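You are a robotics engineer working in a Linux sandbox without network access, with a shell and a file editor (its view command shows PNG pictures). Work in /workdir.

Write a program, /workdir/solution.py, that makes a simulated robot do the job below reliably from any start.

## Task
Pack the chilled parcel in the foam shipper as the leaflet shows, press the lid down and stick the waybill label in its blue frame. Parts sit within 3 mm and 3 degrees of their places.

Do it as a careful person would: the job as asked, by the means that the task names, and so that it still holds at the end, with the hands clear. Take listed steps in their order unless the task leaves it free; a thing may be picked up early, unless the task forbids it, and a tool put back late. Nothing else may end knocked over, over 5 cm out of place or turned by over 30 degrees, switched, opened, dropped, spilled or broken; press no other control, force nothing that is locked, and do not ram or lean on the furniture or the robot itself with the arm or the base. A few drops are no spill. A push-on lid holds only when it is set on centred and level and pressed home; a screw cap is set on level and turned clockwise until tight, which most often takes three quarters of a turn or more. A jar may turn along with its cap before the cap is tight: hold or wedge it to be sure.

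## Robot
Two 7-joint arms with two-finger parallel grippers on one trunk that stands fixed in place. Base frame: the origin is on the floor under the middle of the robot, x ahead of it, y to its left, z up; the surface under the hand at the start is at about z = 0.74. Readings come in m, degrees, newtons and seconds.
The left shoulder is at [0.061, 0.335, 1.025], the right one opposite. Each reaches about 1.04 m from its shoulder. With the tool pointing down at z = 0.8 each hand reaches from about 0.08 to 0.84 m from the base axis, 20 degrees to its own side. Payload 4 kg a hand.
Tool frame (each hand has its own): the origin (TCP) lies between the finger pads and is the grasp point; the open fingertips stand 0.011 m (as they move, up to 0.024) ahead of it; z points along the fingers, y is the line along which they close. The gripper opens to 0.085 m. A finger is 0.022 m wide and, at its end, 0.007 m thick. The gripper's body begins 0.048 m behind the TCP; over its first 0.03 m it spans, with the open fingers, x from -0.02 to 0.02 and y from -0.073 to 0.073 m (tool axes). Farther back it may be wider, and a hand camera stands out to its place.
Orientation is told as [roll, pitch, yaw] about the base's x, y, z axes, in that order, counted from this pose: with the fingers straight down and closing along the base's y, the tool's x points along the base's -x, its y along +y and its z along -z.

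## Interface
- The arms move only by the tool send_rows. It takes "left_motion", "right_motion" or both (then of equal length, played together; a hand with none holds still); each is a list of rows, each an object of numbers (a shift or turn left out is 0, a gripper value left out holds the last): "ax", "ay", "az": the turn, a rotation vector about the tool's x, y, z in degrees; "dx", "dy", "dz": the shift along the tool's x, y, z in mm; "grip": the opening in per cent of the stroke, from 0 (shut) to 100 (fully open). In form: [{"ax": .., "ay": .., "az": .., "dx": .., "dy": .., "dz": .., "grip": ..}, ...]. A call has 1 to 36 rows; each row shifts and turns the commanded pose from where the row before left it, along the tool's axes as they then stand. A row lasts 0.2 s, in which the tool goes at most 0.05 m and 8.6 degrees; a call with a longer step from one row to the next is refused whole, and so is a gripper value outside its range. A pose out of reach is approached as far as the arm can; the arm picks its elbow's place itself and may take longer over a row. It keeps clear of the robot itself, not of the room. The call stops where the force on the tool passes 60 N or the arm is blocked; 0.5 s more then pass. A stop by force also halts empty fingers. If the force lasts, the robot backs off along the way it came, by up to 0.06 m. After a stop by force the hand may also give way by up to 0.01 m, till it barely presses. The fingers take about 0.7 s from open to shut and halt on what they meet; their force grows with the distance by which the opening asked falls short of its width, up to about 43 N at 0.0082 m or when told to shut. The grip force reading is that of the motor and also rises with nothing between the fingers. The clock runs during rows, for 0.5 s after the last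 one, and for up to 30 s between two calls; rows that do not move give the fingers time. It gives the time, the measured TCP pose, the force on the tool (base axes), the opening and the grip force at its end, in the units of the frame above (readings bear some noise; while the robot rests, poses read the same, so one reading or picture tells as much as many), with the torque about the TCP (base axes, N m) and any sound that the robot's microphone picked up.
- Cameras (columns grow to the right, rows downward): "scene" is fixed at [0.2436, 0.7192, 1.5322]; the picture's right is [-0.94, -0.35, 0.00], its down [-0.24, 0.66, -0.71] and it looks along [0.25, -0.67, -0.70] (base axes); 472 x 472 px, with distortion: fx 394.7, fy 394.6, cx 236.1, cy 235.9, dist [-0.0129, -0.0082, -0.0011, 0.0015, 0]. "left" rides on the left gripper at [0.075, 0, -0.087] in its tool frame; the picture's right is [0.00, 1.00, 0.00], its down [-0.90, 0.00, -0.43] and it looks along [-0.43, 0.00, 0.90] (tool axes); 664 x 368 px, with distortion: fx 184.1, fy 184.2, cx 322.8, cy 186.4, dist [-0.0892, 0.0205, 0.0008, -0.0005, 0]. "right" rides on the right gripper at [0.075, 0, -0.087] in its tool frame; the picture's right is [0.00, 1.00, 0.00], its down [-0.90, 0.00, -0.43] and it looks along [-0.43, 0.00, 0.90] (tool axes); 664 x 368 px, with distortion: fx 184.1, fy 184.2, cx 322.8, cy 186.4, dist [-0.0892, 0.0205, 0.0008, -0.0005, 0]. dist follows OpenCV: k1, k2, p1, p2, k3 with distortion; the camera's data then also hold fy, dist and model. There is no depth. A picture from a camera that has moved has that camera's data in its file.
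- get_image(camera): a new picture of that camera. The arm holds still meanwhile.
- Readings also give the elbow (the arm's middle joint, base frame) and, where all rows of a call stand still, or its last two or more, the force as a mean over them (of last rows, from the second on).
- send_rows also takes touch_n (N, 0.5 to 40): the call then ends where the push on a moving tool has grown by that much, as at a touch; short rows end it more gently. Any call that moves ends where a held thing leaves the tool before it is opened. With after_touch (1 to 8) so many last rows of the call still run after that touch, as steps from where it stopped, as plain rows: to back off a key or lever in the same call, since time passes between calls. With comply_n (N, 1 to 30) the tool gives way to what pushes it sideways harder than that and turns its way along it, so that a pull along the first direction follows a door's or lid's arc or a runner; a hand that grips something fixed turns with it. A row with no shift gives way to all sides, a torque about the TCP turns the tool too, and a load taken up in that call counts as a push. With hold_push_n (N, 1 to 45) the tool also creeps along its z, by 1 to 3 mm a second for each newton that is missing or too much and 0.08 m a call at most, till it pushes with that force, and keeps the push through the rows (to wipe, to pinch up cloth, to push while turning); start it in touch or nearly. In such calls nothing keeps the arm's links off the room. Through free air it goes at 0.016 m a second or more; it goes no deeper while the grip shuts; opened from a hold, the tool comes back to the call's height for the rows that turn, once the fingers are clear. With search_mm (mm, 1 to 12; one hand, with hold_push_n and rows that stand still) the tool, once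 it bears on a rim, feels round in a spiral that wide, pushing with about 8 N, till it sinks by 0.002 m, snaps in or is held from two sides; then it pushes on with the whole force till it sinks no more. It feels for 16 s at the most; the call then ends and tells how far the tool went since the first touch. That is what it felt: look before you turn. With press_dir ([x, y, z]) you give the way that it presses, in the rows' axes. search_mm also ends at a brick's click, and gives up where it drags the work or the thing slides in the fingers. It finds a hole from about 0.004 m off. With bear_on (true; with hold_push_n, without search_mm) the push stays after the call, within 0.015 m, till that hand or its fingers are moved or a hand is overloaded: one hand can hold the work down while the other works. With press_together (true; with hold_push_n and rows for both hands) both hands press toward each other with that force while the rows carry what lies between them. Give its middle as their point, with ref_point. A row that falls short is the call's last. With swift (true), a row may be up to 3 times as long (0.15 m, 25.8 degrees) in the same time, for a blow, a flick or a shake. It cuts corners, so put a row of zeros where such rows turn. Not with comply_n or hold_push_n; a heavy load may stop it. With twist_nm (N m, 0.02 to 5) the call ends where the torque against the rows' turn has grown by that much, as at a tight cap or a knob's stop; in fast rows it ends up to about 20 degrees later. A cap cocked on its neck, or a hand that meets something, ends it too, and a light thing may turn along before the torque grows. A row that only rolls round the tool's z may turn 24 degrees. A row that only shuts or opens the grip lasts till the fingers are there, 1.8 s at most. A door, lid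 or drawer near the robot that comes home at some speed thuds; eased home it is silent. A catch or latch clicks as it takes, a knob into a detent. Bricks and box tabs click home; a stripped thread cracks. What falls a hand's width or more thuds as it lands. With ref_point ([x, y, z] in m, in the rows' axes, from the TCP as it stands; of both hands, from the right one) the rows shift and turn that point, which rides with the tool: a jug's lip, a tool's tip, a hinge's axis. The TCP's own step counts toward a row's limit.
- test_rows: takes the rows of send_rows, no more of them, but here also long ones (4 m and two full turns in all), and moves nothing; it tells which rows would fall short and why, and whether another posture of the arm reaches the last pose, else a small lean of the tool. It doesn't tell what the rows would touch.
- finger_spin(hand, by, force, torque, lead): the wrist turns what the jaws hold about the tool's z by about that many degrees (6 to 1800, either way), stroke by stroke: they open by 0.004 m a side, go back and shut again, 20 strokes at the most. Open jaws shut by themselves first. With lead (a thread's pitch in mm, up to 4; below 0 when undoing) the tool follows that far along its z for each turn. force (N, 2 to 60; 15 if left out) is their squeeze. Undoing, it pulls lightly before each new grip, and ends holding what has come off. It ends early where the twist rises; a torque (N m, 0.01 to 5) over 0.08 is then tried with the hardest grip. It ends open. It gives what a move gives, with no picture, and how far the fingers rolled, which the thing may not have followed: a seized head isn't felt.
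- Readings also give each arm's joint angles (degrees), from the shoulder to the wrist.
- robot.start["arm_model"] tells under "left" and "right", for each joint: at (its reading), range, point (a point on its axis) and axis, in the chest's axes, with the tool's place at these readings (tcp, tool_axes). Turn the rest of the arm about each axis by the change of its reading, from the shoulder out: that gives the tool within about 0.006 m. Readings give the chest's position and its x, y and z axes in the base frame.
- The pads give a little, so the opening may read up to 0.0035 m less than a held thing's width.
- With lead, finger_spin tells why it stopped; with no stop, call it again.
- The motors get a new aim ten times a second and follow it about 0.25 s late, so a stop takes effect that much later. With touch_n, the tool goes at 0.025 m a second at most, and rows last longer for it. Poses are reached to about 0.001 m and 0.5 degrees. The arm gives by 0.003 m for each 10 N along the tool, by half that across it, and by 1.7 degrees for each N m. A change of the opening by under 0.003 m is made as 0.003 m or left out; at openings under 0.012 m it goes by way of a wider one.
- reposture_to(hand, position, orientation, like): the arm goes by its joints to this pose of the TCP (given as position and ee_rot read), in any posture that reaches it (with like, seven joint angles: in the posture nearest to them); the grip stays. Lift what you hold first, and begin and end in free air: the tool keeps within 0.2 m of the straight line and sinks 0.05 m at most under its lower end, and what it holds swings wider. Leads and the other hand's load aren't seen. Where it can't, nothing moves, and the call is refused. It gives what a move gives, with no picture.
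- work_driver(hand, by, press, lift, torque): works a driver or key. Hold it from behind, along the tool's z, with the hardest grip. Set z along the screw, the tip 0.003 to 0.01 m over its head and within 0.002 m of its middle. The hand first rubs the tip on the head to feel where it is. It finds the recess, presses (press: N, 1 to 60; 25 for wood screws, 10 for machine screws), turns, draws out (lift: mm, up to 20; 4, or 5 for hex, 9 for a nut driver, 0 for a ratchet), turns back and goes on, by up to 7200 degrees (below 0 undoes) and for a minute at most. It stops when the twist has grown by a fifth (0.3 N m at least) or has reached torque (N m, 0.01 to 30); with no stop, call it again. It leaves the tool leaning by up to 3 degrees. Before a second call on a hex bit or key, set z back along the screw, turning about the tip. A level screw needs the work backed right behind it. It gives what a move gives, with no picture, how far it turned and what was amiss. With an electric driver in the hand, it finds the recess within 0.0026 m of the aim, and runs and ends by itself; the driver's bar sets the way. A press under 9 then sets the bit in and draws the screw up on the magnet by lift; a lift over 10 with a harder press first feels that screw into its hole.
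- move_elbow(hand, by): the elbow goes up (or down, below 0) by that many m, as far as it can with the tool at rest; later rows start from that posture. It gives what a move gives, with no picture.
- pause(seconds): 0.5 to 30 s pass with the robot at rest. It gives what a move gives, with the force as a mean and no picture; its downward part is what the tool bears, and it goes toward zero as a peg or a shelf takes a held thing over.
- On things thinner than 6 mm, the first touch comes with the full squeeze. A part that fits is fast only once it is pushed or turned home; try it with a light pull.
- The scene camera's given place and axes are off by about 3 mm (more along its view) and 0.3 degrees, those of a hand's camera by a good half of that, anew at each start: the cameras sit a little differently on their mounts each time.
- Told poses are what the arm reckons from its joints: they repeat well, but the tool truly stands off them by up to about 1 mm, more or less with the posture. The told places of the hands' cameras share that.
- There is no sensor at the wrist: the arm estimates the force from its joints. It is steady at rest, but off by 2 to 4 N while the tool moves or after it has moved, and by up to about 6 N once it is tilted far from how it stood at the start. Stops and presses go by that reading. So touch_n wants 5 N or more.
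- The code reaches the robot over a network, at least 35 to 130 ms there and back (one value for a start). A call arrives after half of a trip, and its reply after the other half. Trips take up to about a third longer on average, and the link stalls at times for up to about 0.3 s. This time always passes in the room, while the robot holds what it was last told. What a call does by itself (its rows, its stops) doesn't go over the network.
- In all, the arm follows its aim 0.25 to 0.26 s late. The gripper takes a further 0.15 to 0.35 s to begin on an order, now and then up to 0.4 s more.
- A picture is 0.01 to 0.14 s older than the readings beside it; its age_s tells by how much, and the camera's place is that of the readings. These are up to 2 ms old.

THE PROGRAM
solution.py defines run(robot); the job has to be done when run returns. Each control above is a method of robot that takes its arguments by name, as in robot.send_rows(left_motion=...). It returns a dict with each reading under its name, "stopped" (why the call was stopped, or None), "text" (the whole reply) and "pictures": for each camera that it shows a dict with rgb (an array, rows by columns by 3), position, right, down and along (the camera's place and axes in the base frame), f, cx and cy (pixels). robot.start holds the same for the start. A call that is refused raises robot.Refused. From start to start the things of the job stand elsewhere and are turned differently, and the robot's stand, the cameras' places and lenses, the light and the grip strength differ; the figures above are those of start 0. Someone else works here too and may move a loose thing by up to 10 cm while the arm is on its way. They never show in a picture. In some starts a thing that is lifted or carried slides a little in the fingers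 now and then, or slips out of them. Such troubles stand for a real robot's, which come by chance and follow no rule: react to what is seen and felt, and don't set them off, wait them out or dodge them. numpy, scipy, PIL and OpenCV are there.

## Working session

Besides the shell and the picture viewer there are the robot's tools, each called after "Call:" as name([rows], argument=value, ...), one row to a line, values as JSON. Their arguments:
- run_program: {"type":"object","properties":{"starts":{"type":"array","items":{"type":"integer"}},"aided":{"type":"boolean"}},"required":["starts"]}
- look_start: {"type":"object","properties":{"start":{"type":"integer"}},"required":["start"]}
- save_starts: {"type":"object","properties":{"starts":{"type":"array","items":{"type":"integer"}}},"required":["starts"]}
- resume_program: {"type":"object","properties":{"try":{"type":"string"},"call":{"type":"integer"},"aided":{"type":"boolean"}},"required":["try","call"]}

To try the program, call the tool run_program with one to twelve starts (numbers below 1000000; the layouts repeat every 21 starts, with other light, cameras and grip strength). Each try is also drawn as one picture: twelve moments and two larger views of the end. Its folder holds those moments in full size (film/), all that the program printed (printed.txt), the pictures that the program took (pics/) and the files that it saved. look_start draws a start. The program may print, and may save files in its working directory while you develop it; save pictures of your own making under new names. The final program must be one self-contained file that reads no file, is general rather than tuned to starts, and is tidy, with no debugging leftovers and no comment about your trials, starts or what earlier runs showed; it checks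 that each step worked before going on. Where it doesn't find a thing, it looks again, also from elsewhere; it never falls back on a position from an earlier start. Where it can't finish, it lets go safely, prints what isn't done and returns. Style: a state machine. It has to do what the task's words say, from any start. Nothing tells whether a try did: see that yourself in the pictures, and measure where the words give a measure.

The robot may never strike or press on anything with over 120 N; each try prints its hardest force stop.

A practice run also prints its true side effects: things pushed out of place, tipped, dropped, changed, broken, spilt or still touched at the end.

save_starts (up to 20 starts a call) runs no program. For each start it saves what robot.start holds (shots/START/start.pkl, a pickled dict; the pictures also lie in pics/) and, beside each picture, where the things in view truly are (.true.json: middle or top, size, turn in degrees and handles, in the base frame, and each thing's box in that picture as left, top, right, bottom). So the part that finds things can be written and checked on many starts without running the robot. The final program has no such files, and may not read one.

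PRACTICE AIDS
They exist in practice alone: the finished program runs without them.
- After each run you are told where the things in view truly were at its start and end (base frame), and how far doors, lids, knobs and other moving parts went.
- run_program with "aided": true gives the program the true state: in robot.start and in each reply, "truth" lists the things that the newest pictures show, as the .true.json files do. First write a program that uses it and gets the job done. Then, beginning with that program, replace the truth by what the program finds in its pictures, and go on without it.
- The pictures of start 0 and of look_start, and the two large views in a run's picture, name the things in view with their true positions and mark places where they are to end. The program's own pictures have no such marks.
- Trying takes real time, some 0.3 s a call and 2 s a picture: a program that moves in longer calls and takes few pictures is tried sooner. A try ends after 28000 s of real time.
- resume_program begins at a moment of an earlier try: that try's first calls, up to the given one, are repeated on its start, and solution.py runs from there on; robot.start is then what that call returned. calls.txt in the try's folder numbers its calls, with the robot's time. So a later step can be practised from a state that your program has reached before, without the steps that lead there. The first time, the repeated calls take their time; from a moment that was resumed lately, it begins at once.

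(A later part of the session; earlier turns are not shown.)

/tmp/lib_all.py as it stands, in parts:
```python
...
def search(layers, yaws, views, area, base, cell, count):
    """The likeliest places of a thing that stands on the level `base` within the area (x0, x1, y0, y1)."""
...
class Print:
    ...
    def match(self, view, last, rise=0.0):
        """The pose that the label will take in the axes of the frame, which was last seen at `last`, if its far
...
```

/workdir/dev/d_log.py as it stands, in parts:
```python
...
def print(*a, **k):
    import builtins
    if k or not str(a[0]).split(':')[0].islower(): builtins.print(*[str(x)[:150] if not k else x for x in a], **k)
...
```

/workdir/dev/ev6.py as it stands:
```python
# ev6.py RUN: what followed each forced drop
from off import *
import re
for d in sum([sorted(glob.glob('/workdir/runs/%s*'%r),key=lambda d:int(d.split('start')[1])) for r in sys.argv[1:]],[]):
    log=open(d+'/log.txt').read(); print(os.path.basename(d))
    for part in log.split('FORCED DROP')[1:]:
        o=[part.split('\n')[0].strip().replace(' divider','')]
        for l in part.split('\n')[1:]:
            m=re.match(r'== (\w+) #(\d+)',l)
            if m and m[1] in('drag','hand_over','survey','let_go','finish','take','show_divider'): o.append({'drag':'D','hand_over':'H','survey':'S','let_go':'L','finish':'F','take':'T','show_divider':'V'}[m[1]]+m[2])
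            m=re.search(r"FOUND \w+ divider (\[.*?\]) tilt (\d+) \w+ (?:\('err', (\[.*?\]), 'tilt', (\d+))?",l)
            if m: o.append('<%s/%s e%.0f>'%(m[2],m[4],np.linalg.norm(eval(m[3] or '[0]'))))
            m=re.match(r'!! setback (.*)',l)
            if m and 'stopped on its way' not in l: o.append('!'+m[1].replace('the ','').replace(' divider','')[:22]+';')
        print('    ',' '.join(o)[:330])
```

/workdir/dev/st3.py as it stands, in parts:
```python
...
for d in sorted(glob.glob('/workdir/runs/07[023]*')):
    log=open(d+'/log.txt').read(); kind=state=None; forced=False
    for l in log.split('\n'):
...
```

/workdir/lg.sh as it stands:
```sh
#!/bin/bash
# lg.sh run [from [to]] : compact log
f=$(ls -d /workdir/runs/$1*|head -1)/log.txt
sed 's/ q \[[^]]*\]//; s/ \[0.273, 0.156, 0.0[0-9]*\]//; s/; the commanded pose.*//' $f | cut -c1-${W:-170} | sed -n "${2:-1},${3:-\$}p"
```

Call:
run_program(starts=[0,2,3,4,6,10,11,12,13,15,16,19], aided=true)

```text
start 0: the program ran to its end; ended at 388 s after 234 calls; force stops 0; side effects: none; picture: runs/074_start0/film.png
truly, at the start (base frame, m): foam shipper middle [0.571, -0.093, 0.771], turned -91.0 degrees; long divider middle [0.763, -0.07, 0.767], turned -90.0 degrees; short divider middle [0.725, -0.07, 0.767], turned -90.0 degrees; short divider middle [0.687, -0.07, 0.767], turned -90.0 degrees; chilli sauce bottle middle [0.387, -0.196, 0.779], turned 24.0 degrees; honey bottle middle [0.439, -0.112, 0.779], turned 86.0 degrees; chilli sauce bottle middle [0.592, -0.333, 0.779], turned -156.0 degrees; chilli sauce bottle middle [0.525, -0.457, 0.779], turned -10.0 degrees; honey bottle middle [0.638, -0.454, 0.779], turned 58.0 degrees; chilli sauce bottle middle [0.37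, -0.359, 0.779], turned 145.0 degrees; ice brick middle [0.799, 0.25, 0.774], turned 16.0 degrees; ice brick middle [0.568, 0.326, 0.774], turned -56.0 degrees; ice brick middle [0.422, 0.388, 0.774], turned -174.0 degrees; ice brick middle [0.88, 0.264, 0.774], turned 146.0 degrees; foam lid middle [0.575, 0.169, 0.777], turned -1.0 degrees; waybill label middle [0.731, -0.323, 0.815], turned -104.0 degrees
truly, at the end (base frame, m): foam shipper middle [0.568, -0.092, 0.771], turned -90.0 degrees; long divider middle [0.568, -0.092, 0.777], turned 90.0 degrees; short divider middle [0.568, -0.122, 0.777], turned 180.0 degrees; short divider middle [0.568, -0.062, 0.777], turned 0.0 degrees; chilli sauce bottle middle [0.387, -0.196, 0.779], turned 24.0 degrees; honey bottle middle [0.439, -0.112, 0.779], turned 86.0 degrees; chilli sauce bottle middle [0.592, -0.333, 0.779], turned -156.0 degrees; chilli sauce bottle middle [0.525, -0.457, 0.779], turned -10.0 degrees; honey bottle middle [0.638, -0.454, 0.779], turned 58.0 degrees; chilli sauce bottle middle [0.37, -0.359, 0.779], turned 145.0 degrees; ice brick middle [0.799, 0.25, 0.774], turned 16.0 degrees; ice brick middle [0.568, 0.326, 0.774], turned -56.0 degrees; ice brick middle [0.422, 0.388, 0.774], turned -174.0 degrees; ice brick middle [0.88, 0.264, 0.774], turned 146.0 degrees; foam lid middle [0.575, 0.169, 0.777], turned -1.0 degrees; waybill label middle [0.731, -0.323, 0.815], turned -104.0 degrees

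start 2: the program ran to its end; ended at 552 s after 320 calls; force stops 0; side effects: none; picture: runs/074_start2/film.png
truly, at the start (base frame, m): foam shipper middle [0.561, 0.026, 0.771], turned -87.0 degrees; long divider middle [0.763, 0.03, 0.767], turned -90.0 degrees; short divider middle [0.725, 0.03, 0.767], turned -90.0 degrees; short divider middle [0.687, 0.03, 0.767], turned -90.0 degrees; chilli sauce bottle middle [0.422, 0.01, 0.779], turned -167.0 degrees; honey bottle middle [0.737, -0.107, 0.779], turned 84.0 degrees; chilli sauce bottle middle [0.339, -0.149, 0.779], turned -109.0 degrees; chilli sauce bottle middle [0.596, -0.3, 0.779], turned 48.0 degrees; honey bottle middle [0.382, -0.304, 0.779], turned 31.0 degrees; chilli sauce bottle middle [0.56, -0.178, 0.779], turned 51.0 degrees; ice brick middle [0.282, 0.392, 0.774], turned 115.0 degrees; ice brick middle [0.372, 0.167, 0.774], turned -54.0 degrees; ice brick middle [0.621, 0.412, 0.774], turned -106.0 degrees; ice brick middle [0.832, 0.371, 0.774], turned 43.0 degrees; foam lid middle [0.639, 0.281, 0.777], turned 0.0 degrees; waybill label middle [0.739, -0.231, 0.815], turned -89.0 degrees
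truly, at the end (base frame, m): foam shipper middle [0.57, -0.068, 0.771], turned -87.0 degrees; long divider middle [0.57, -0.068, 0.777], turned -87.0 degrees; short divider middle [0.571, -0.099, 0.779], turned 2.0 degrees; short divider middle [0.609, -0.097, 0.756], turned -87.0 degrees; chilli sauce bottle middle [0.422, 0.01, 0.779], turned -167.0 degrees; honey bottle middle [0.737, -0.107, 0.779], turned 84.0 degrees; chilli sauce bottle middle [0.339, -0.149, 0.779], turned -109.0 degrees; chilli sauce bottle middle [0.596, -0.3, 0.779], turned 48.0 degrees; honey bottle middle [0.382, -0.304, 0.779], turned 31.0 degrees; chilli sauce bottle middle [0.559, -0.231, 0.779], turned 48.0 degrees; ice brick middle [0.282, 0.392, 0.774], turned 115.0 degrees; ice brick middle [0.372, 0.167, 0.774], turned -54.0 degrees; ice brick middle [0.621, 0.412, 0.774], turned -106.0 degrees; ice brick middle [0.832, 0.371, 0.774], turned 43.0 degrees; foam lid middle [0.639, 0.281, 0.777], turned 0.0 degrees; waybill label middle [0.739, -0.231, 0.815], turned -89.0 degrees

start 3: the program ran to its end; ended at 319 s after 217 calls; force stops 0; side effects: none; picture: runs/074_start3/film.png
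truly, at the start (base frame, m): foam shipper middle [0.484, 0.077, 0.771], turned 4.0 degrees; long divider middle [0.763, 0.03, 0.767], turned -90.0 degrees; short divider middle [0.725, 0.03, 0.767], turned -90.0 degrees; short divider middle [0.687, 0.03, 0.767], turned -90.0 degrees; chilli sauce bottle middle [0.618, -0.098, 0.779], turned -72.0 degrees; honey bottle middle [0.698, -0.354, 0.779], turned -131.0 degrees; chilli sauce bottle middle [0.566, -0.194, 0.779], turned -36.0 degrees; chilli sauce bottle middle [0.453, -0.356, 0.779], turned 163.0 degrees; honey bottle middle [0.716, -0.128, 0.779], turned 111.0 degrees; chilli sauce bottle middle [0.425, -0.178, 0.779], turned 45.0 degrees; ice brick middle [0.335, 0.349, 0.774], turned 142.0 degrees; ice brick middle [0.623, 0.437, 0.774], turned -33.0 degrees; ice brick middle [0.378, 0.236, 0.774], turned 121.0 degrees; ice brick middle [0.857, 0.391, 0.774], turned -126.0 degrees; foam lid middle [0.588, 0.27, 0.777], turned -2.0 degrees; waybill label middle [0.718, -0.24, 0.815], turned -90.0 degrees
truly, at the end (base frame, m): foam shipper middle [0.484, 0.072, 0.771], turned 4.0 degrees; long divider middle [0.484, 0.072, 0.777], turned 4.0 degrees; short divider middle [0.514, 0.074, 0.777], turned -86.0 degrees; short divider middle [0.454, 0.07, 0.777], turned -86.0 degrees; chilli sauce bottle middle [0.618, -0.098, 0.779], turned -72.0 degrees; honey bottle middle [0.698, -0.354, 0.779], turned -131.0 degrees; chilli sauce bottle middle [0.566, -0.194, 0.779], turned -36.0 degrees; chilli sauce bottle middle [0.453, -0.356, 0.779], turned 163.0 degrees; honey bottle middle [0.716, -0.128, 0.779], turned 111.0 degrees; chilli sauce bottle middle [0.425, -0.178, 0.779], turned 45.0 degrees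; ice brick middle [0.335, 0.349, 0.774], turned 142.0 degrees; ice brick middle [0.623, 0.437, 0.774], turned -33.0 degrees; ice brick middle [0.378, 0.236, 0.774], turned 121.0 degrees; ice brick middle [0.857, 0.391, 0.774], turned -126.0 degrees; foam lid middle [0.588, 0.27, 0.777], turned -2.0 degrees; waybill label middle [0.718, -0.24, 0.815], turned -90.0 degrees

start 4: the program ran to its end; ended at 362 s after 231 calls; force stops 0; side effects: none; picture: runs/074_start4/film.png
truly, at the start (base frame, m): foam shipper middle [0.556, 0.033, 0.771], turned -90.0 degrees; long divider middle [0.763, 0.03, 0.767], turned -90.0 degrees; short divider middle [0.725, 0.03, 0.767], turned -90.0 degrees; short divider middle [0.687, 0.03, 0.767], turned -90.0 degrees; chilli sauce bottle middle [0.476, -0.171, 0.779], turned 139.0 degrees; honey bottle middle [0.595, -0.167, 0.779], turned -62.0 degrees; chilli sauce bottle middle [0.764, -0.368, 0.779], turned 107.0 degrees; chilli sauce bottle middle [0.347, -0.011, 0.779], turned 45.0 degrees; honey bottle middle [0.388, -0.228, 0.779], turned 58.0 degrees; chilli sauce bottle middle [0.668, -0.373, 0.779], turned 86.0 degrees; ice brick middle [0.417, 0.197, 0.774], turned 110.0 degrees; ice brick middle [0.564, 0.443, 0.774], turned -126.0 degrees; ice brick middle [0.451, 0.461, 0.774], turned 116.0 degrees; ice brick middle [0.699, 0.431, 0.774], turned 29.0 degrees; foam lid middle [0.633, 0.271, 0.777], turned -1.0 degrees; waybill label middle [0.737, -0.218, 0.815], turned -88.0 degrees
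truly, at the end (base frame, m): foam shipper middle [0.557, 0.033, 0.771], turned -90.0 degrees; long divider middle [0.556, 0.032, 0.777], turned -90.0 degrees; short divider middle [0.556, 0.062, 0.777], turned -180.0 degrees; short divider middle [0.557, 0.002, 0.777], turned 0.0 degrees; chilli sauce bottle middle [0.476, -0.171, 0.779], turned 139.0 degrees; honey bottle middle [0.595, -0.167, 0.779], turned -62.0 degrees; chilli sauce bottle middle [0.764, -0.368, 0.779], turned 107.0 degrees; chilli sauce bottle middle [0.347, -0.011, 0.779], turned 45.0 degrees; honey bottle middle [0.388, -0.228, 0.779], turned 58.0 degrees; chilli sauce bottle middle [0.668, -0.373, 0.779], turned 86.0 degrees; ice brick middle [0.417, 0.197, 0.774], turned 110.0 degrees; ice brick middle [0.564, 0.443, 0.774], turned -126.0 degrees; ice brick middle [0.451, 0.461, 0.774], turned 116.0 degrees; ice brick middle [0.699, 0.431, 0.774], turned 29.0 degrees; foam lid middle [0.633, 0.271, 0.777], turned -1.0 degrees; waybill label middle [0.737, -0.218, 0.815], turned -88.0 degrees

start 6: the program ran to its end; ended at 457 s after 287 calls; force stops 0; side effects: none; picture: runs/074_start6/film.png
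truly, at the start (base frame, m): foam shipper middle [0.619, -0.153, 0.771], turned -87.0 degrees; long divider middle [0.813, -0.12, 0.767], turned -90.0 degrees; short divider middle [0.775, -0.12, 0.767], turned -90.0 degrees; short divider middle [0.737, -0.12, 0.767], turned -90.0 degrees; chilli sauce bottle middle [0.399, -0.287, 0.779], turned 169.0 degrees; honey bottle middle [0.464, -0.171, 0.779], turned -19.0 degrees; chilli sauce bottle middle [0.658, -0.412, 0.779], turned 99.0 degrees; chilli sauce bottle middle [0.543, -0.43, 0.779], turned -73.0 degrees; honey bottle middle [0.828, -0.491, 0.779], turned -152.0 degrees; chilli sauce bottle middle [0.361, -0.428, 0.779], turned -17.0 degrees; ice brick middle [0.866, 0.241, 0.774], turned -117.0 degrees; ice brick middle [0.67, 0.291, 0.774], turned -37.0 degrees; ice brick middle [0.743, 0.261, 0.774], turned -73.0 degrees; ice brick middle [0.472, 0.239, 0.774], turned 10.0 degrees; foam lid middle [0.675, 0.131, 0.777], turned 0.0 degrees; waybill label middle [0.777, -0.366, 0.815], turned -84.0 degrees
truly, at the end (base frame, m): foam shipper middle [0.589, -0.149, 0.771], turned -87.0 degrees; long divider middle [0.613, -0.147, 0.767], turned -87.0 degrees; short divider middle [0.775, -0.12, 0.767], turned -90.0 degrees; short divider middle [0.737, -0.12, 0.767], turned -90.0 degrees; chilli sauce bottle middle [0.399, -0.287, 0.779], turned 169.0 degrees; honey bottle middle [0.464, -0.171, 0.779], turned -19.0 degrees; chilli sauce bottle middle [0.658, -0.412, 0.779], turned 99.0 degrees; chilli sauce bottle middle [0.543, -0.43, 0.779], turned -73.0 degrees; chilli sauce bottle middle [0.361, -0.428, 0.779], turned -17.0 degrees; ice brick middle [0.866, 0.241, 0.774], turned -117.0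 degrees; ice brick middle [0.67, 0.291, 0.774], turned -37.0 degrees; ice brick middle [0.743, 0.261, 0.774], turned -73.0 degrees; ice brick middle [0.472, 0.239, 0.774], turned 10.0 degrees; foam lid middle [0.675, 0.131, 0.777], turned 0.0 degrees; waybill label middle [0.777, -0.366, 0.815], turned -84.0 degrees; post cap middle [0.405, 0.489, 0.747], turned -90.0 degrees

start 10: the program ran to its end; ended at 370 s after 206 calls; force stops 0; side effects: none; picture: runs/074_start10/film.png
truly, at the start (base frame, m): foam shipper middle [0.421, -0.077, 0.771], turned 6.0 degrees; long divider middle [0.763, -0.07, 0.767], turned -90.0 degrees; short divider middle [0.725, -0.07, 0.767], turned -90.0 degrees; short divider middle [0.687, -0.07, 0.767], turned -90.0 degrees; chilli sauce bottle middle [0.604, -0.313, 0.779], turned 128.0 degrees; honey bottle middle [0.357, -0.409, 0.779], turned 121.0 degrees; chilli sauce bottle middle [0.427, -0.305, 0.779], turned 159.0 degrees; chilli sauce bottle middle [0.733, -0.433, 0.779], turned 6.0 degrees; honey bottle middle [0.553, -0.476, 0.779], turned -26.0 degrees; chilli sauce bottle middle [0.623, -0.088, 0.779], turned 74.0 degrees; ice brick middle [0.731, 0.309, 0.774], turned -114.0 degrees; ice brick middle [0.405, 0.085, 0.774], turned -119.0 degrees; ice brick middle [0.884, 0.271, 0.774], turned -55.0 degrees; ice brick middle [0.542, 0.303, 0.774], turned -142.0 degrees; foam lid middle [0.622, 0.157, 0.777], turned 4.0 degrees; waybill label middle [0.74, -0.308, 0.815], turned -92.0 degrees
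truly, at the end (base frame, m): foam shipper middle [0.421, -0.077, 0.771], turned 6.0 degrees; long divider middle [0.793, 0.323, 0.741], turned -100.0 degrees; short divider middle [0.725, -0.07, 0.767], turned -90.0 degrees; short divider middle [0.687, -0.07, 0.767], turned -90.0 degrees; chilli sauce bottle middle [0.604, -0.313, 0.779], turned 128.0 degrees; honey bottle middle [0.357, -0.409, 0.779], turned 121.0 degrees; chilli sauce bottle middle [0.427, -0.305, 0.779], turned 159.0 degrees; chilli sauce bottle middle [0.733, -0.433, 0.779], turned 6.0 degrees; honey bottle middle [0.553, -0.476, 0.779], turned -26.0 degrees; chilli sauce bottle middle [0.623, -0.088, 0.779], turned 74.0 degrees; ice brick middle [0.732, 0.314, 0.774], turned -123.0 degrees; ice brick middle [0.405, 0.085, 0.774], turned -119.0 degrees; ice brick middle [0.884, 0.271, 0.774], turned -55.0 degrees; ice brick middle [0.54, 0.305, 0.774], turned -144.0 degrees; foam lid middle [0.599, 0.217, 0.777], turned 36.0 degrees; waybill label middle [0.74, -0.308, 0.815], turned -92.0 degrees

start 11: the program ran to its end; ended at 376 s after 178 calls; force stops 0; side effects: none; picture: runs/074_start11/film.png
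truly, at the start (base frame, m): foam shipper middle [0.581, -0.056, 0.771], turned -87.0 degrees; long divider middle [0.763, -0.07, 0.767], turned -90.0 degrees; short divider middle [0.725, -0.07, 0.767], turned -90.0 degrees; short divider middle [0.687, -0.07, 0.767], turned -90.0 degrees; chilli sauce bottle middle [0.449, -0.336, 0.779], turned 9.0 degrees; honey bottle middle [0.386, -0.065, 0.779], turned 14.0 degrees; chilli sauce bottle middle [0.618, -0.266, 0.779], turned -134.0 degrees; chilli sauce bottle middle [0.558, -0.406, 0.779], turned 14.0 degrees; honey bottle middle [0.471, -0.467, 0.779], turned 118.0 degrees; chilli sauce bottle middle [0.371, -0.156, 0.779], turned 121.0 degrees; ice brick middle [0.428, 0.215, 0.774], turned 25.0 degrees; ice brick middle [0.703, 0.355, 0.774], turned 165.0 degrees; ice brick middle [0.454, 0.335, 0.774], turned 35.0 degrees; ice brick middle [0.589, 0.305, 0.774], turned -77.0 degrees; foam lid middle [0.636, 0.184, 0.777], turned -1.0 degrees; waybill label middle [0.768, -0.368, 0.815], turned -66.0 degrees
truly, at the end (base frame, m): foam shipper middle [0.581, -0.056, 0.771], turned -87.0 degrees; long divider middle [0.702, -0.145, 0.761], turned -90.0 degrees; short divider middle [0.728, -0.071, 0.767], turned -90.0 degrees; short divider middle [0.684, -0.071, 0.767], turned -90.0 degrees; chilli sauce bottle middle [0.449, -0.336, 0.779], turned 9.0 degrees; honey bottle middle [0.386, -0.065, 0.779], turned 14.0 degrees; chilli sauce bottle middle [0.618, -0.266, 0.779], turned -134.0 degrees; chilli sauce bottle middle [0.558, -0.406, 0.779], turned 14.0 degrees; honey bottle middle [0.471, -0.467, 0.779], turned 118.0 degrees; chilli sauce bottle middle [0.371, -0.156, 0.779], turned 121.0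 degrees; ice brick middle [0.428, 0.215, 0.774], turned 25.0 degrees; ice brick middle [0.703, 0.355, 0.774], turned 165.0 degrees; ice brick middle [0.454, 0.335, 0.774], turned 35.0 degrees; ice brick middle [0.589, 0.305, 0.774], turned -77.0 degrees; foam lid middle [0.636, 0.184, 0.777], turned -1.0 degrees; waybill label middle [0.768, -0.368, 0.815], turned -66.0 degrees

start 12: the program ran to its end; ended at 373 s after 233 calls; force stops 0; side effects: none; picture: runs/074_start12/film.png
truly, at the start (base frame, m): foam shipper middle [0.504, 0.023, 0.771], turned -13.0 degrees; long divider middle [0.763, 0.03, 0.767], turned -90.0 degrees; short divider middle [0.725, 0.03, 0.767], turned -90.0 degrees; short divider middle [0.687, 0.03, 0.767], turned -90.0 degrees; chilli sauce bottle middle [0.487, -0.173, 0.779], turned 53.0 degrees; honey bottle middle [0.639, -0.15, 0.779], turned -58.0 degrees; chilli sauce bottle middle [0.615, -0.244, 0.779], turned -16.0 degrees; chilli sauce bottle middle [0.56, -0.375, 0.779], turned -68.0 degrees; honey bottle middle [0.361, -0.192, 0.779], turned -28.0 degrees; chilli sauce bottle middle [0.53, -0.288, 0.779], turned 61.0 degrees; ice brick middle [0.444, 0.28, 0.774], turned -101.0 degrees; ice brick middle [0.617, 0.421, 0.774], turned 168.0 degrees; ice brick middle [0.318, 0.375, 0.774], turned 149.0 degrees; ice brick middle [0.472, 0.212, 0.774], turned 53.0 degrees; foam lid middle [0.791, 0.478, 0.777], turned 81.0 degrees; waybill label middle [0.785, -0.251, 0.815], turned -105.0 degrees
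truly, at the end (base frame, m): foam shipper middle [0.485, 0.024, 0.771], turned -9.0 degrees; long divider middle [0.485, 0.025, 0.777], turned -9.0 degrees; short divider middle [0.515, 0.02, 0.777], turned -99.0 degrees; short divider middle [0.455, 0.029, 0.777], turned 81.0 degrees; chilli sauce bottle middle [0.487, -0.173, 0.779], turned 53.0 degrees; honey bottle middle [0.639, -0.15, 0.779], turned -58.0 degrees; chilli sauce bottle middle [0.615, -0.244, 0.779], turned -16.0 degrees; chilli sauce bottle middle [0.56, -0.375, 0.779], turned -68.0 degrees; honey bottle middle [0.361, -0.192, 0.779], turned -28.0 degrees; chilli sauce bottle middle [0.53, -0.288, 0.779], turned 61.0 degrees; ice brick middle [0.444, 0.28, 0.774], turned -101.0 degrees; ice brick middle [0.617, 0.421, 0.774], turned 168.0 degrees; ice brick middle [0.318, 0.375, 0.774], turned 149.0 degrees; ice brick middle [0.472, 0.212, 0.774], turned 53.0 degrees; foam lid middle [0.791, 0.478, 0.777], turned 81.0 degrees; waybill label middle [0.785, -0.251, 0.815], turned -105.0 degrees

start 13: the program ran to its end; ended at 340 s after 216 calls; force stops 0; side effects: none; picture: runs/074_start13/film.png
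truly, at the start (base frame, m): foam shipper middle [0.579, -0.067, 0.771], turned 85.0 degrees; long divider middle [0.763, -0.07, 0.767], turned -90.0 degrees; short divider middle [0.725, -0.07, 0.767], turned -90.0 degrees; short divider middle [0.687, -0.07, 0.767], turned -90.0 degrees; chilli sauce bottle middle [0.427, -0.178, 0.779], turned 118.0 degrees; honey bottle middle [0.295, -0.296, 0.779], turned 106.0 degrees; chilli sauce bottle middle [0.524, -0.349, 0.779], turned 13.0 degrees; chilli sauce bottle middle [0.603, -0.366, 0.779], turned 15.0 degrees; honey bottle middle [0.375, -0.505, 0.779], turned -151.0 degrees; chilli sauce bottle middle [0.619, -0.274, 0.779], turned -178.0 degrees; ice brick middle [0.759, 0.307, 0.774], turned -58.0 degrees; ice brick middle [0.87, 0.249, 0.774], turned 100.0 degrees; ice brick middle [0.683, 0.326, 0.774], turned -80.0 degrees; ice brick middle [0.596, 0.335, 0.774], turned -22.0 degrees; foam lid middle [0.573, 0.196, 0.777], turned 1.0 degrees; waybill label middle [0.723, -0.392, 0.815], turned -91.0 degrees
truly, at the end (base frame, m): foam shipper middle [0.579, -0.068, 0.771], turned 86.0 degrees; long divider middle [0.579, -0.069, 0.777], turned -95.0 degrees; short divider middle [0.582, -0.039, 0.777], turned 176.0 degrees; short divider middle [0.576, -0.099, 0.777], turned 175.0 degrees; chilli sauce bottle middle [0.427, -0.178, 0.779], turned 118.0 degrees; honey bottle middle [0.295, -0.296, 0.779], turned 106.0 degrees; chilli sauce bottle middle [0.524, -0.349, 0.779], turned 13.0 degrees; chilli sauce bottle middle [0.603, -0.366, 0.779], turned 15.0 degrees; honey bottle middle [0.375, -0.505, 0.779], turned -151.0 degrees; chilli sauce bottle middle [0.619, -0.274, 0.779], turned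 -178.0 degrees; ice brick middle [0.759, 0.307, 0.774], turned -58.0 degrees; ice brick middle [0.87, 0.249, 0.774], turned 100.0 degrees; ice brick middle [0.683, 0.326, 0.774], turned -80.0 degrees; ice brick middle [0.596, 0.335, 0.774], turned -22.0 degrees; foam lid middle [0.573, 0.196, 0.777], turned 1.0 degrees; waybill label middle [0.723, -0.392, 0.815], turned -91.0 degrees

start 15: the program ran to its end; ended at 282 s after 191 calls; force stops 0; side effects: none; picture: runs/074_start15/film.png
truly, at the start (base frame, m): foam shipper middle [0.585, 0.022, 0.771], turned -88.0 degrees; long divider middle [0.763, 0.03, 0.767], turned -90.0 degrees; short divider middle [0.725, 0.03, 0.767], turned -90.0 degrees; short divider middle [0.687, 0.03, 0.767], turned -90.0 degrees; chilli sauce bottle middle [0.49, -0.202, 0.779], turned 11.0 degrees; honey bottle middle [0.604, -0.249, 0.779], turned 67.0 degrees; chilli sauce bottle middle [0.721, -0.134, 0.779], turned 110.0 degrees; chilli sauce bottle middle [0.659, -0.364, 0.779], turned -160.0 degrees; honey bottle middle [0.39, -0.375, 0.779], turned -58.0 degrees; chilli sauce bottle middle [0.411, -0.047, 0.779], turned -165.0 degrees; ice brick middle [0.364, 0.378, 0.774], turned 128.0 degrees; ice brick middle [0.685, 0.423, 0.774], turned 123.0 degrees; ice brick middle [0.341, 0.248, 0.774], turned 114.0 degrees; ice brick middle [0.605, 0.408, 0.774], turned 10.0 degrees; foam lid middle [0.617, 0.276, 0.777], turned -2.0 degrees; waybill label middle [0.778, -0.258, 0.815], turned -98.0 degrees
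truly, at the end (base frame, m): foam shipper middle [0.587, 0.022, 0.771], turned -88.0 degrees; long divider middle [0.587, 0.021, 0.777], turned -88.0 degrees; short divider middle [0.586, 0.052, 0.777], turned 2.0 degrees; short divider middle [0.589, -0.009, 0.777], turned 2.0 degrees; chilli sauce bottle middle [0.49, -0.202, 0.779], turned 11.0 degrees; honey bottle middle [0.604, -0.249, 0.779], turned 67.0 degrees; chilli sauce bottle middle [0.721, -0.134, 0.779], turned 110.0 degrees; chilli sauce bottle middle [0.659, -0.364, 0.779], turned -160.0 degrees; honey bottle middle [0.39, -0.375, 0.779], turned -58.0 degrees; chilli sauce bottle middle [0.411, -0.047, 0.779], turned -165.0 degrees; ice brick middle [0.364, 0.378, 0.774], turned 128.0 degrees; ice brick middle [0.685, 0.423, 0.774], turned 123.0 degrees; ice brick middle [0.341, 0.248, 0.774], turned 114.0 degrees; ice brick middle [0.605, 0.408, 0.774], turned 10.0 degrees; foam lid middle [0.617, 0.276, 0.777], turned -2.0 degrees; waybill label middle [0.778, -0.258, 0.815], turned -98.0 degrees

start 16: the program ran to its end; ended at 328 s after 239 calls; force stops 0; side effects: none; picture: runs/074_start16/film.png
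truly, at the start (base frame, m): foam shipper middle [0.578, -0.131, 0.771], turned -91.0 degrees; long divider middle [0.763, -0.12, 0.767], turned -90.0 degrees; short divider middle [0.725, -0.12, 0.767], turned -90.0 degrees; short divider middle [0.687, -0.12, 0.767], turned -90.0 degrees; chilli sauce bottle middle [0.402, -0.106, 0.779], turned -34.0 degrees; honey bottle middle [0.396, -0.235, 0.779], turned 81.0 degrees; chilli sauce bottle middle [0.6, -0.393, 0.779], turned 74.0 degrees; chilli sauce bottle middle [0.493, -0.413, 0.779], turned 28.0 degrees; honey bottle middle [0.401, -0.423, 0.779], turned 109.0 degrees; chilli sauce bottle middle [0.445, -0.327, 0.779], turned -91.0 degrees; ice brick middle [0.531, 0.281, 0.774], turned 69.0 degrees; ice brick middle [0.727, 0.296, 0.774], turned -129.0 degrees; ice brick middle [0.445, 0.291, 0.774], turned -108.0 degrees; ice brick middle [0.418, 0.036, 0.774], turned 68.0 degrees; foam lid middle [0.621, 0.141, 0.777], turned 6.0 degrees; waybill label middle [0.729, -0.404, 0.815], turned -93.0 degrees
truly, at the end (base frame, m): foam shipper middle [0.543, -0.146, 0.771], turned -84.0 degrees; long divider middle [0.572, -0.134, 0.772], turned -84.0 degrees; short divider middle [0.725, -0.12, 0.767], turned -90.0 degrees; short divider middle [0.687, -0.12, 0.767], turned -90.0 degrees; chilli sauce bottle middle [0.402, -0.106, 0.779], turned -34.0 degrees; honey bottle middle [0.396, -0.235, 0.779], turned 81.0 degrees; chilli sauce bottle middle [0.6, -0.393, 0.779], turned 74.0 degrees; chilli sauce bottle middle [0.493, -0.413, 0.779], turned 28.0 degrees; honey bottle middle [0.401, -0.423, 0.779], turned 109.0 degrees; chilli sauce bottle middle [0.445, -0.327, 0.779], turned -91.0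 degrees; ice brick middle [0.531, 0.281, 0.774], turned 69.0 degrees; ice brick middle [0.445, 0.291, 0.774], turned -108.0 degrees; ice brick middle [0.418, 0.036, 0.774], turned 68.0 degrees; foam lid middle [0.621, 0.141, 0.777], turned 6.0 degrees; waybill label middle [0.729, -0.404, 0.815], turned -93.0 degrees; code plate middle [0.475, 0.52, 0.763], turned -90.0 degrees

start 19: the program ran to its end; ended at 336 s after 201 calls; force stops 0; side effects: none; picture: runs/074_start19/film.png
truly, at the start (base frame, m): foam shipper middle [0.629, -0.02, 0.771], turned -89.0 degrees; long divider middle [0.813, -0.02, 0.767], turned -90.0 degrees; short divider middle [0.775, -0.02, 0.767], turned -90.0 degrees; short divider middle [0.737, -0.02, 0.767], turned -90.0 degrees; chilli sauce bottle middle [0.763, -0.212, 0.779], turned 133.0 degrees; honey bottle middle [0.611, -0.223, 0.779], turned -120.0 degrees; chilli sauce bottle middle [0.417, -0.145, 0.779], turned -76.0 degrees; chilli sauce bottle middle [0.476, -0.371, 0.779], turned -131.0 degrees; honey bottle middle [0.463, -0.289, 0.779], turned 86.0 degrees; chilli sauce bottle middle [0.45, 0.007, 0.779], turned 18.0 degrees; ice brick middle [0.519, 0.365, 0.774], turned 78.0 degrees; ice brick middle [0.357, 0.192, 0.774], turned 25.0 degrees; ice brick middle [0.682, 0.386, 0.774], turned 50.0 degrees; ice brick middle [0.765, 0.355, 0.774], turned -3.0 degrees; foam lid middle [0.667, 0.226, 0.777], turned 2.0 degrees; waybill label middle [0.729, -0.34, 0.815], turned -109.0 degrees
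truly, at the end (base frame, m): foam shipper middle [0.644, -0.033, 0.771], turned -89.0 degrees; long divider middle [0.623, -0.034, 0.768], turned -89.0 degrees; short divider middle [0.775, -0.02, 0.767], turned -90.0 degrees; short divider middle [0.737, -0.02, 0.767], turned -90.0 degrees; chilli sauce bottle middle [0.763, -0.212, 0.779], turned 133.0 degrees; honey bottle middle [0.611, -0.223, 0.779], turned -120.0 degrees; chilli sauce bottle middle [0.417, -0.145, 0.779], turned -76.0 degrees; chilli sauce bottle middle [0.476, -0.371, 0.779], turned -131.0 degrees; honey bottle middle [0.463, -0.289, 0.779], turned 86.0 degrees; chilli sauce bottle middle [0.45, 0.007, 0.779], turned 18.0 degrees; ice brick middle [0.519, 0.365, 0.774], turned 78.0 degrees; ice brick middle [0.357, 0.192, 0.774], turned 25.0 degrees; ice brick middle [0.682, 0.386, 0.774], turned 50.0 degrees; ice brick middle [0.765, 0.355, 0.774], turned -3.0 degrees; foam lid middle [0.667, 0.226, 0.777], turned 2.0 degrees; waybill label middle [0.729, -0.34, 0.815], turned -109.0 degrees
```

```bash
cd /workdir/dev && sed -i 's/\[:330\]/[:420]/' ev6.py && python3 ev6.py 074
```

```text
074_start0
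     long row 7 L54 !long isn't in its plac; <90/90 e1> T97 H101 V112 L125 T132
     short row 2 <64/64 e1> T161 L170 D174 <89/90 e1> T201 H206 V217 L230
074_start2
     long row 2 <50/48 e4> T72 V77 L90 T97
     short row 10 <93/93 e1> T128 !fingers missed short; <88/90 e1> !short isn't where it w; <0/10 e5> T180 V184 !short doesn't go in; V199 L212 D216 <52/90 e11> D240 <90/90 e1> D266 <52/90 e11> D292 <49/90 e10> D315
074_start3
     long row 9 <77/79 e2> T72 V77 L90 T97
     short row 3 <0/4 e5> T125 V129 L141 T148
     short row 7 L156 !short isn't in its pla; <1/0 e2> T197 V201 L213
074_start4
     long row 5 <8/10 e2> T73 V77 L90 !short isn't where it w; <0/10 e5> T119 V124 L136 T143
     short row 5 <64/65 e1> D169 <90/90 e1> T197 H203 V214 L227
074_start6
     long row 7 L53 !long isn't in its plac; <53/54 e1> T94 !fingers met something; <54/55 e2> T118 !fingers met something; <56/57 e1> T142 !fingers met something; <56/57 e1> T166 !fingers met something; <57/59 e1> D189 <57/59 e2> D212 <58/60 e1> D235 <60/61 e1> D259 <60/61 e1> D282
074_start10
     long row 11 <78/75 e1> T78 !fingers missed long; <115/116 e0> D105 <117/117 e1> D128 <118/114 e2> D151 <90/90 e3> D178 <90/90 e1> D201
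074_start11
     long row 4 <45/48 e2> D71 <44/48 e7> D94 <21/20 e3> D123 <46/48 e6> D146 <44/48 e5> D169
074_start12
     long row 3 <0/0 e5> T71 V76 L89 T98
     short row 3 <14/18 e0> T128 L137 D141 <90/90 e1> D175 <90/90 e1> T200 H204 V217 L229
074_start13
     long row 2 <37/39 e2> T74 V79 L94 T101
     short row 7 <62/63 e1> T136 H141 V153 L165 !short isn't where it w; <4/8 e1> T194 V198 L212
074_start15
     long row 3 <21/20 e1> T72 V76 L88 T95
     short row 1 <10/11 e3> T123 V127 L140 !short isn't where it w; <9/10 e1> T169 V174 L187
074_start16
     long row 5 L53 !long isn't in its plac; <157/157 e2> T96 !fingers missed long; <170/170 e2> D123 <90/90 e1> D146 <90/90 e2> D170 <91/90 e2> D202 <91/90 e2> D234
074_start19
     long row 6 L54 !long isn't in its plac; <123/122 e2> D93 <123/122 e1> D118 <123/122 e2> D143 <123/122 e2> D169 <123/121 e1> D194
```

```bash
cd /workdir && for f in runs/0*/log.txt; do grep -q FORCED $f || { grep -H -B6 "divider has slipped\|left the tool" $f | grep "left the tool" | sed 's/ q \[[^]]*\]//; s#runs/##; s#/log.txt##' | awk '{for(i=1;i<=NF;i++) if($i=="w"){w=$(i+1)}; print}' | cut -c1-150; }; done | wc -l; for f in runs/0*/log.txt; do grep -q FORCED $f || grep -H "divider has slipped" $f; done | sed 's#runs/##; s#/log.txt##' ; ls -d runs/0* | wc -l
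```

```text
36
186
```

```bash
cd /workdir && W=175 ./lg.sh 074_start10 | sed -n '/FORCED/,$p' | grep -v "fit\[" | cut -c1-175 | head -70
```

```text
  FORCED DROP long divider row 11
  #53 t68.8 send_ r n20 [0.7558, -0.0714, 0.8903] F [-0.6, -1.7, -1.7] w 0.0 16.0 stopped in row 4 (right hand): the held thing left the tool
!! setback the right arm was stopped on its way
== recover #53 t68.8 
  #54 t69.8 send_ r n2 [0.7558, -0.0716, 0.8959] F [-0.8, 0.8, -0.1] w 0.0 16.8 
  #55 t70.8 send_ l n2 [0.4184, 0.4508, 1.0195] F [-1.2, 0.0, -0.4] w 0.0853 0.2 
== retry #55 t70.8 
== seek #55 t70.8 
  #57 t73.7 send_ r n11 [0.6067, -0.0073, 0.8972] F [-0.7, 0.7, -0.3] w 0.0847 0.1 
  #58 pic right
  #60 t75.3 send_ r n4 [0.6886, -0.0936, 0.9045] F [0.3, 0.8, -0.5] w 0.0847 0.1 
  #61 pic right
  #63 t77.1 send_ r n5 [0.7391, -0.2364, 0.8963] F [1.4, -0.9, -0.3] w 0.0847 0.0 
  #64 pic right
  #66 t80.5 send_ r n3 [0.7442, -0.1677, 0.8721] F [0.0, -1.0, 1.0] w 0.0847 0.0 
  #67 pic right
  #69 t81.8 send_ r n3 [0.6944, -0.1204, 0.8703] F [-0.2, -0.7, -1.6] w 0.0847 0.1 
  #70 pic right
  #72 t83.3 send_ r n4 [0.6771, -0.02, 0.8794] F [0.2, 1.2, 0.3] w 0.0847 0.0 
  #73 pic right
== choose #73 t83.3 
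     FOUND long divider [0.781, -0.071, 0.762] tilt 78 True ('err', [0.4, -0.3, 0.1], 'tilt', 75)
== approach #73 t83.3 long divider left pitch 0 lean 0 depth 40 cost 15
  #75 t96.7 send_ r n13 [0.4201, -0.4503, 1.0199] F [-0.6, 0.9, 1.3] w 0.0847 0.1 
  #77 t101.8 send_ l n18 [0.7598, 0.0336, 0.8409] F [0.2, -0.2, 0.1] w 0.0612 0.1 
  #78 t103.5 send_ l n2 [0.7629, 0.0343, 0.8376] F [-0.2, -0.7, -0.2] w 0.0612 0.0 
== take #78 t103.5 
  #79 t104.4 send_ l n2 [0.7658, 0.0298, 0.8257] F [-0.5, -1.0, 0.1] w 0.0612 0.0 
  #80 t107.2 send_ l n11 [0.7743, 0.0145, 0.784] F [0.0, -0.4, 1.2] w 0.0612 0.0 
  #81 t112.8 send_ l n1 [0.7584, 0.015, 0.783] F [-23.0, 5.4, 9.3] w 0.0099 19.9 
  #82 t115.2 send_ l n1 [0.7586, 0.0149, 0.7825] F [-0.4, -0.5, 0.9] w 0.0612 0.1 
!! setback the fingers missed the long divider
== recover #82 t115.2 
  #83 t117.5 send_ l n9 [0.7745, 0.015, 0.8783] F [0.1, -0.1, 0.3] w 0.0612 0.2 
  #84 t118.5 send_ r n2 [0.4204, -0.4498, 1.0198] F [2.0, -0.2, 0.0] w 0.0847 0.1 
== seek #84 t118.5 
  #86 t122.6 send_ l n16 [0.4201, 0.4511, 1.0175] F [-0.5, -1.8, 0.3] w 0.0853 0.1 
  #87 t123.6 send_ l n2 [0.4198, 0.4501, 1.0202] F [-0.9, -1.8, -0.2] w 0.0853 0.1 
  #89 t126.4 send_ r n10 [0.6774, -0.2021, 0.8914] F [-0.7, 0.5, -2.0] w 0.0847 0.0 
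  #90 pic right
  #92 t128.0 send_ r n4 [0.6999, -0.1087, 0.8983] F [-1.7, 1.0, 1.1] w 0.0847 0.1 
  #93 pic right
  #95 t129.9 send_ r n5 [0.6766, 0.0616, 0.8918] F [-0.9, -0.7, 0.0] w 0.0847 0.0 
  #96 pic right
  #98 t133.1 send_ r n3 [0.6991, -0.0237, 0.8688] F [-1.0, 0.4, 0.4] w 0.0847 0.0 
  #99 pic right
  #101 t134.4 send_ r n3 [0.6815, -0.0706, 0.8702] F [-0.6, 0.1, -0.4] w 0.0853 0.1 
  #102 pic right
  #104 t137.0 send_ r n4 [0.7275, -0.1722, 0.8746] F [0.7, 0.9, -1.9] w 0.0847 0.0 
  #105 pic right
== choose #105 t137.0 
     FOUND long divider [0.783, -0.07, 0.751] tilt 115 True ('err', [0.2, 0.2, 0.4], 'tilt', 116)
== drag #105 t137.0 
  #107 t169.9 send_ r n7 [0.7867, -0.1732, 0.7968] F [-1.6, 0.0, -0.6] w 0.0 13.6 
  #108 t173.3 send_ r n17 [0.7871, -0.1728, 0.7664] F [-1.8, -0.2, 1.0] w 0.0 13.1 stopped in row 14 (right hand): the force on the tool changed by as much as was asked
  #109 t177.2 send_ r n17 [0.7811, -0.0968, 0.7663] F [0.1, -3.8, 7.8] w 0.0 13.2 
  #110 t178.4 send_ r n3 [0.7778, -0.0937, 0.8091] F [-0.4, 1.0, -0.1] w 0.0 13.1 
== seek #110 t178.4 
  #112 t180.5 send_ r n7 [0.6709, -0.1225, 0.881] F [1.5, 0.1, -1.0] w 0.0853 0.0 
  #113 pic right
  #115 t181.8 send_ r n3 [0.6864, -0.0475, 0.885] F [0.0, 0.1, 0.9] w 0.0853 0.0 
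  #116 pic right
  #118 t183.9 send_ r n6 [0.67, 0.1411, 0.8814] F [-0.7, 0.4, 0.5] w 0.0853 0.1 
  #119 pic right
  #121 t187.4 send_ r n4 [0.6837, 0.0274, 0.8705] F [-1.0, -0.9, -0.2] w 0.0853 0.1 
  #122 pic right
  #124 t188.6 send_ r n2 [0.6802, 0.0063, 0.8713] F [-1.3, -0.8, 0.3] w 0.0853 0.1 
  #125 pic right
  #127 t190.2 send_ r n4 [0.7164, -0.1061, 0.8713] F [0.7, 0.8, -0.7] w 0.0853 0.0 
  #128 pic right
```

```bash
cd /workdir && cat > dev/ev7.py <<'EOF'
import glob,re,numpy as np
for f in sorted(glob.glob('/workdir/runs/0*/log.txt')):
    s=open(f).read()
    if 'FORCED' in s: continue
    kind=None; state=None; pick=None; last=None
    for l in s.split('\n'):
        m=re.match(r'== (\w+) #\d+ \S+ ?(.*)',l)
        if m:
            state=m[1]
            if state=='approach': kind=' '.join(m[2].split()[:2])
        p=re.search(r'send_ \w n(\d+) (\[.*?\])',l)
        if p and state=='take': pick=np.array(eval(p[2]))
        if 'left the tool' in l and p:
            d=np.array(eval(p[2]))-pick
            print(f.split('/')[3][1:].replace('_start','/'),kind[:12],state,'level %.0f up %.0f'%(1e3*np.hypot(*d[:2]),1e3*d[2]+20),re.search(r'row \d+',l)[0],'of',p[1],end=' | ')
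EOF
python3 dev/ev7.py | tr '|' '\n' | sort -k2,3 | awk '{printf "%s |", $0; if (NR%2==0) print ""}'
```

```text
  |09/5 ice brick carry level 93 up 109 row 6 of 16  |Traceback (most recent call last):
  File "/workdir/dev/ev7.py", line 14, in <module>
    d=np.array(eval(p[2]))-pick
      ~~~~~~~~~~~~~~~~~~~~^~~~~
TypeError: unsupported operand type(s) for -: 'float' and 'NoneType'
```

```bash
cd /workdir && sed -i "s/if 'left the tool' in l and p:/if 'left the tool' in l and p and pick is not None:/" dev/ev7.py && python3 dev/ev7.py | tr '|' '\n' | sort -k2,3 | awk '{printf "%s |", $0; if (NR%2==0) print ""}'
```

```text
  | 45/44 chilli sauce carry level 24 up 116 row 5 of 14  |
 70/55 chilli sauce carry level 81 up 115 row 6 of 13  | 70/71 chilli sauce carry level 243 up 114 row 12 of 20  |
 70/71 chilli sauce carry level 79 up 116 row 6 of 16  | 72/79 chilli sauce carry level 1 up 98 row 4 of 10  |
 25/22 honey bottle take level 0 up 20 row 4 of 4  | 41/22 honey bottle carry level 26 up 116 row 5 of 12  |
 43/22 honey bottle carry level 228 up 116 row 12 of 12  | 70/55 honey bottle carry level 251 up 115 row 10 of 16  |
 72/75 honey bottle carry level 1 up 86 row 3 of 14  | 45/44 ice brick carry level 53 up 115 row 6 of 13  |
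 45/46 ice brick carry level 0 up 165 row 6 of 6  | 45/46 ice brick carry level 14 up 116 row 5 of 12  |
 64/46 ice brick hand_over level 67 up 136 row 8 of 21  | 69/58 ice brick carry level 22 up 114 row 5 of 13  |
 69/58 ice brick carry level 25 up 116 row 5 of 13  | 69/63 ice brick carry level 201 up 115 row 10 of 16  |
 70/58 ice brick carry level 67 up 118 row 6 of 17  | 70/61 ice brick carry level 125 up 115 row 9 of 20  |
 70/73 ice brick insert level 226 up 90 row 6 of 22  | 72/84 ice brick carry level 154 up 114 row 8 of 13  |
09/5 ice brick carry level 93 up 109 row 6 of 16  | 70/61 lid left carry level 96 up 120 row 12 of 17  |
 70/70 lid left carry level 12 up 121 row 5 of 17  | 45/42 long divider carry level 358 up 171 row 7 of 22  |
 45/52 long divider carry level 6 up 110 row 5 of 16  | 25/22 short divide carry level 11 up 110 row 4 of 10  |
 72/84 short divide carry level 27 up 110 row 5 of 16  | 72/86 short divide carry level 71 up 110 row 9 of 17  |
```

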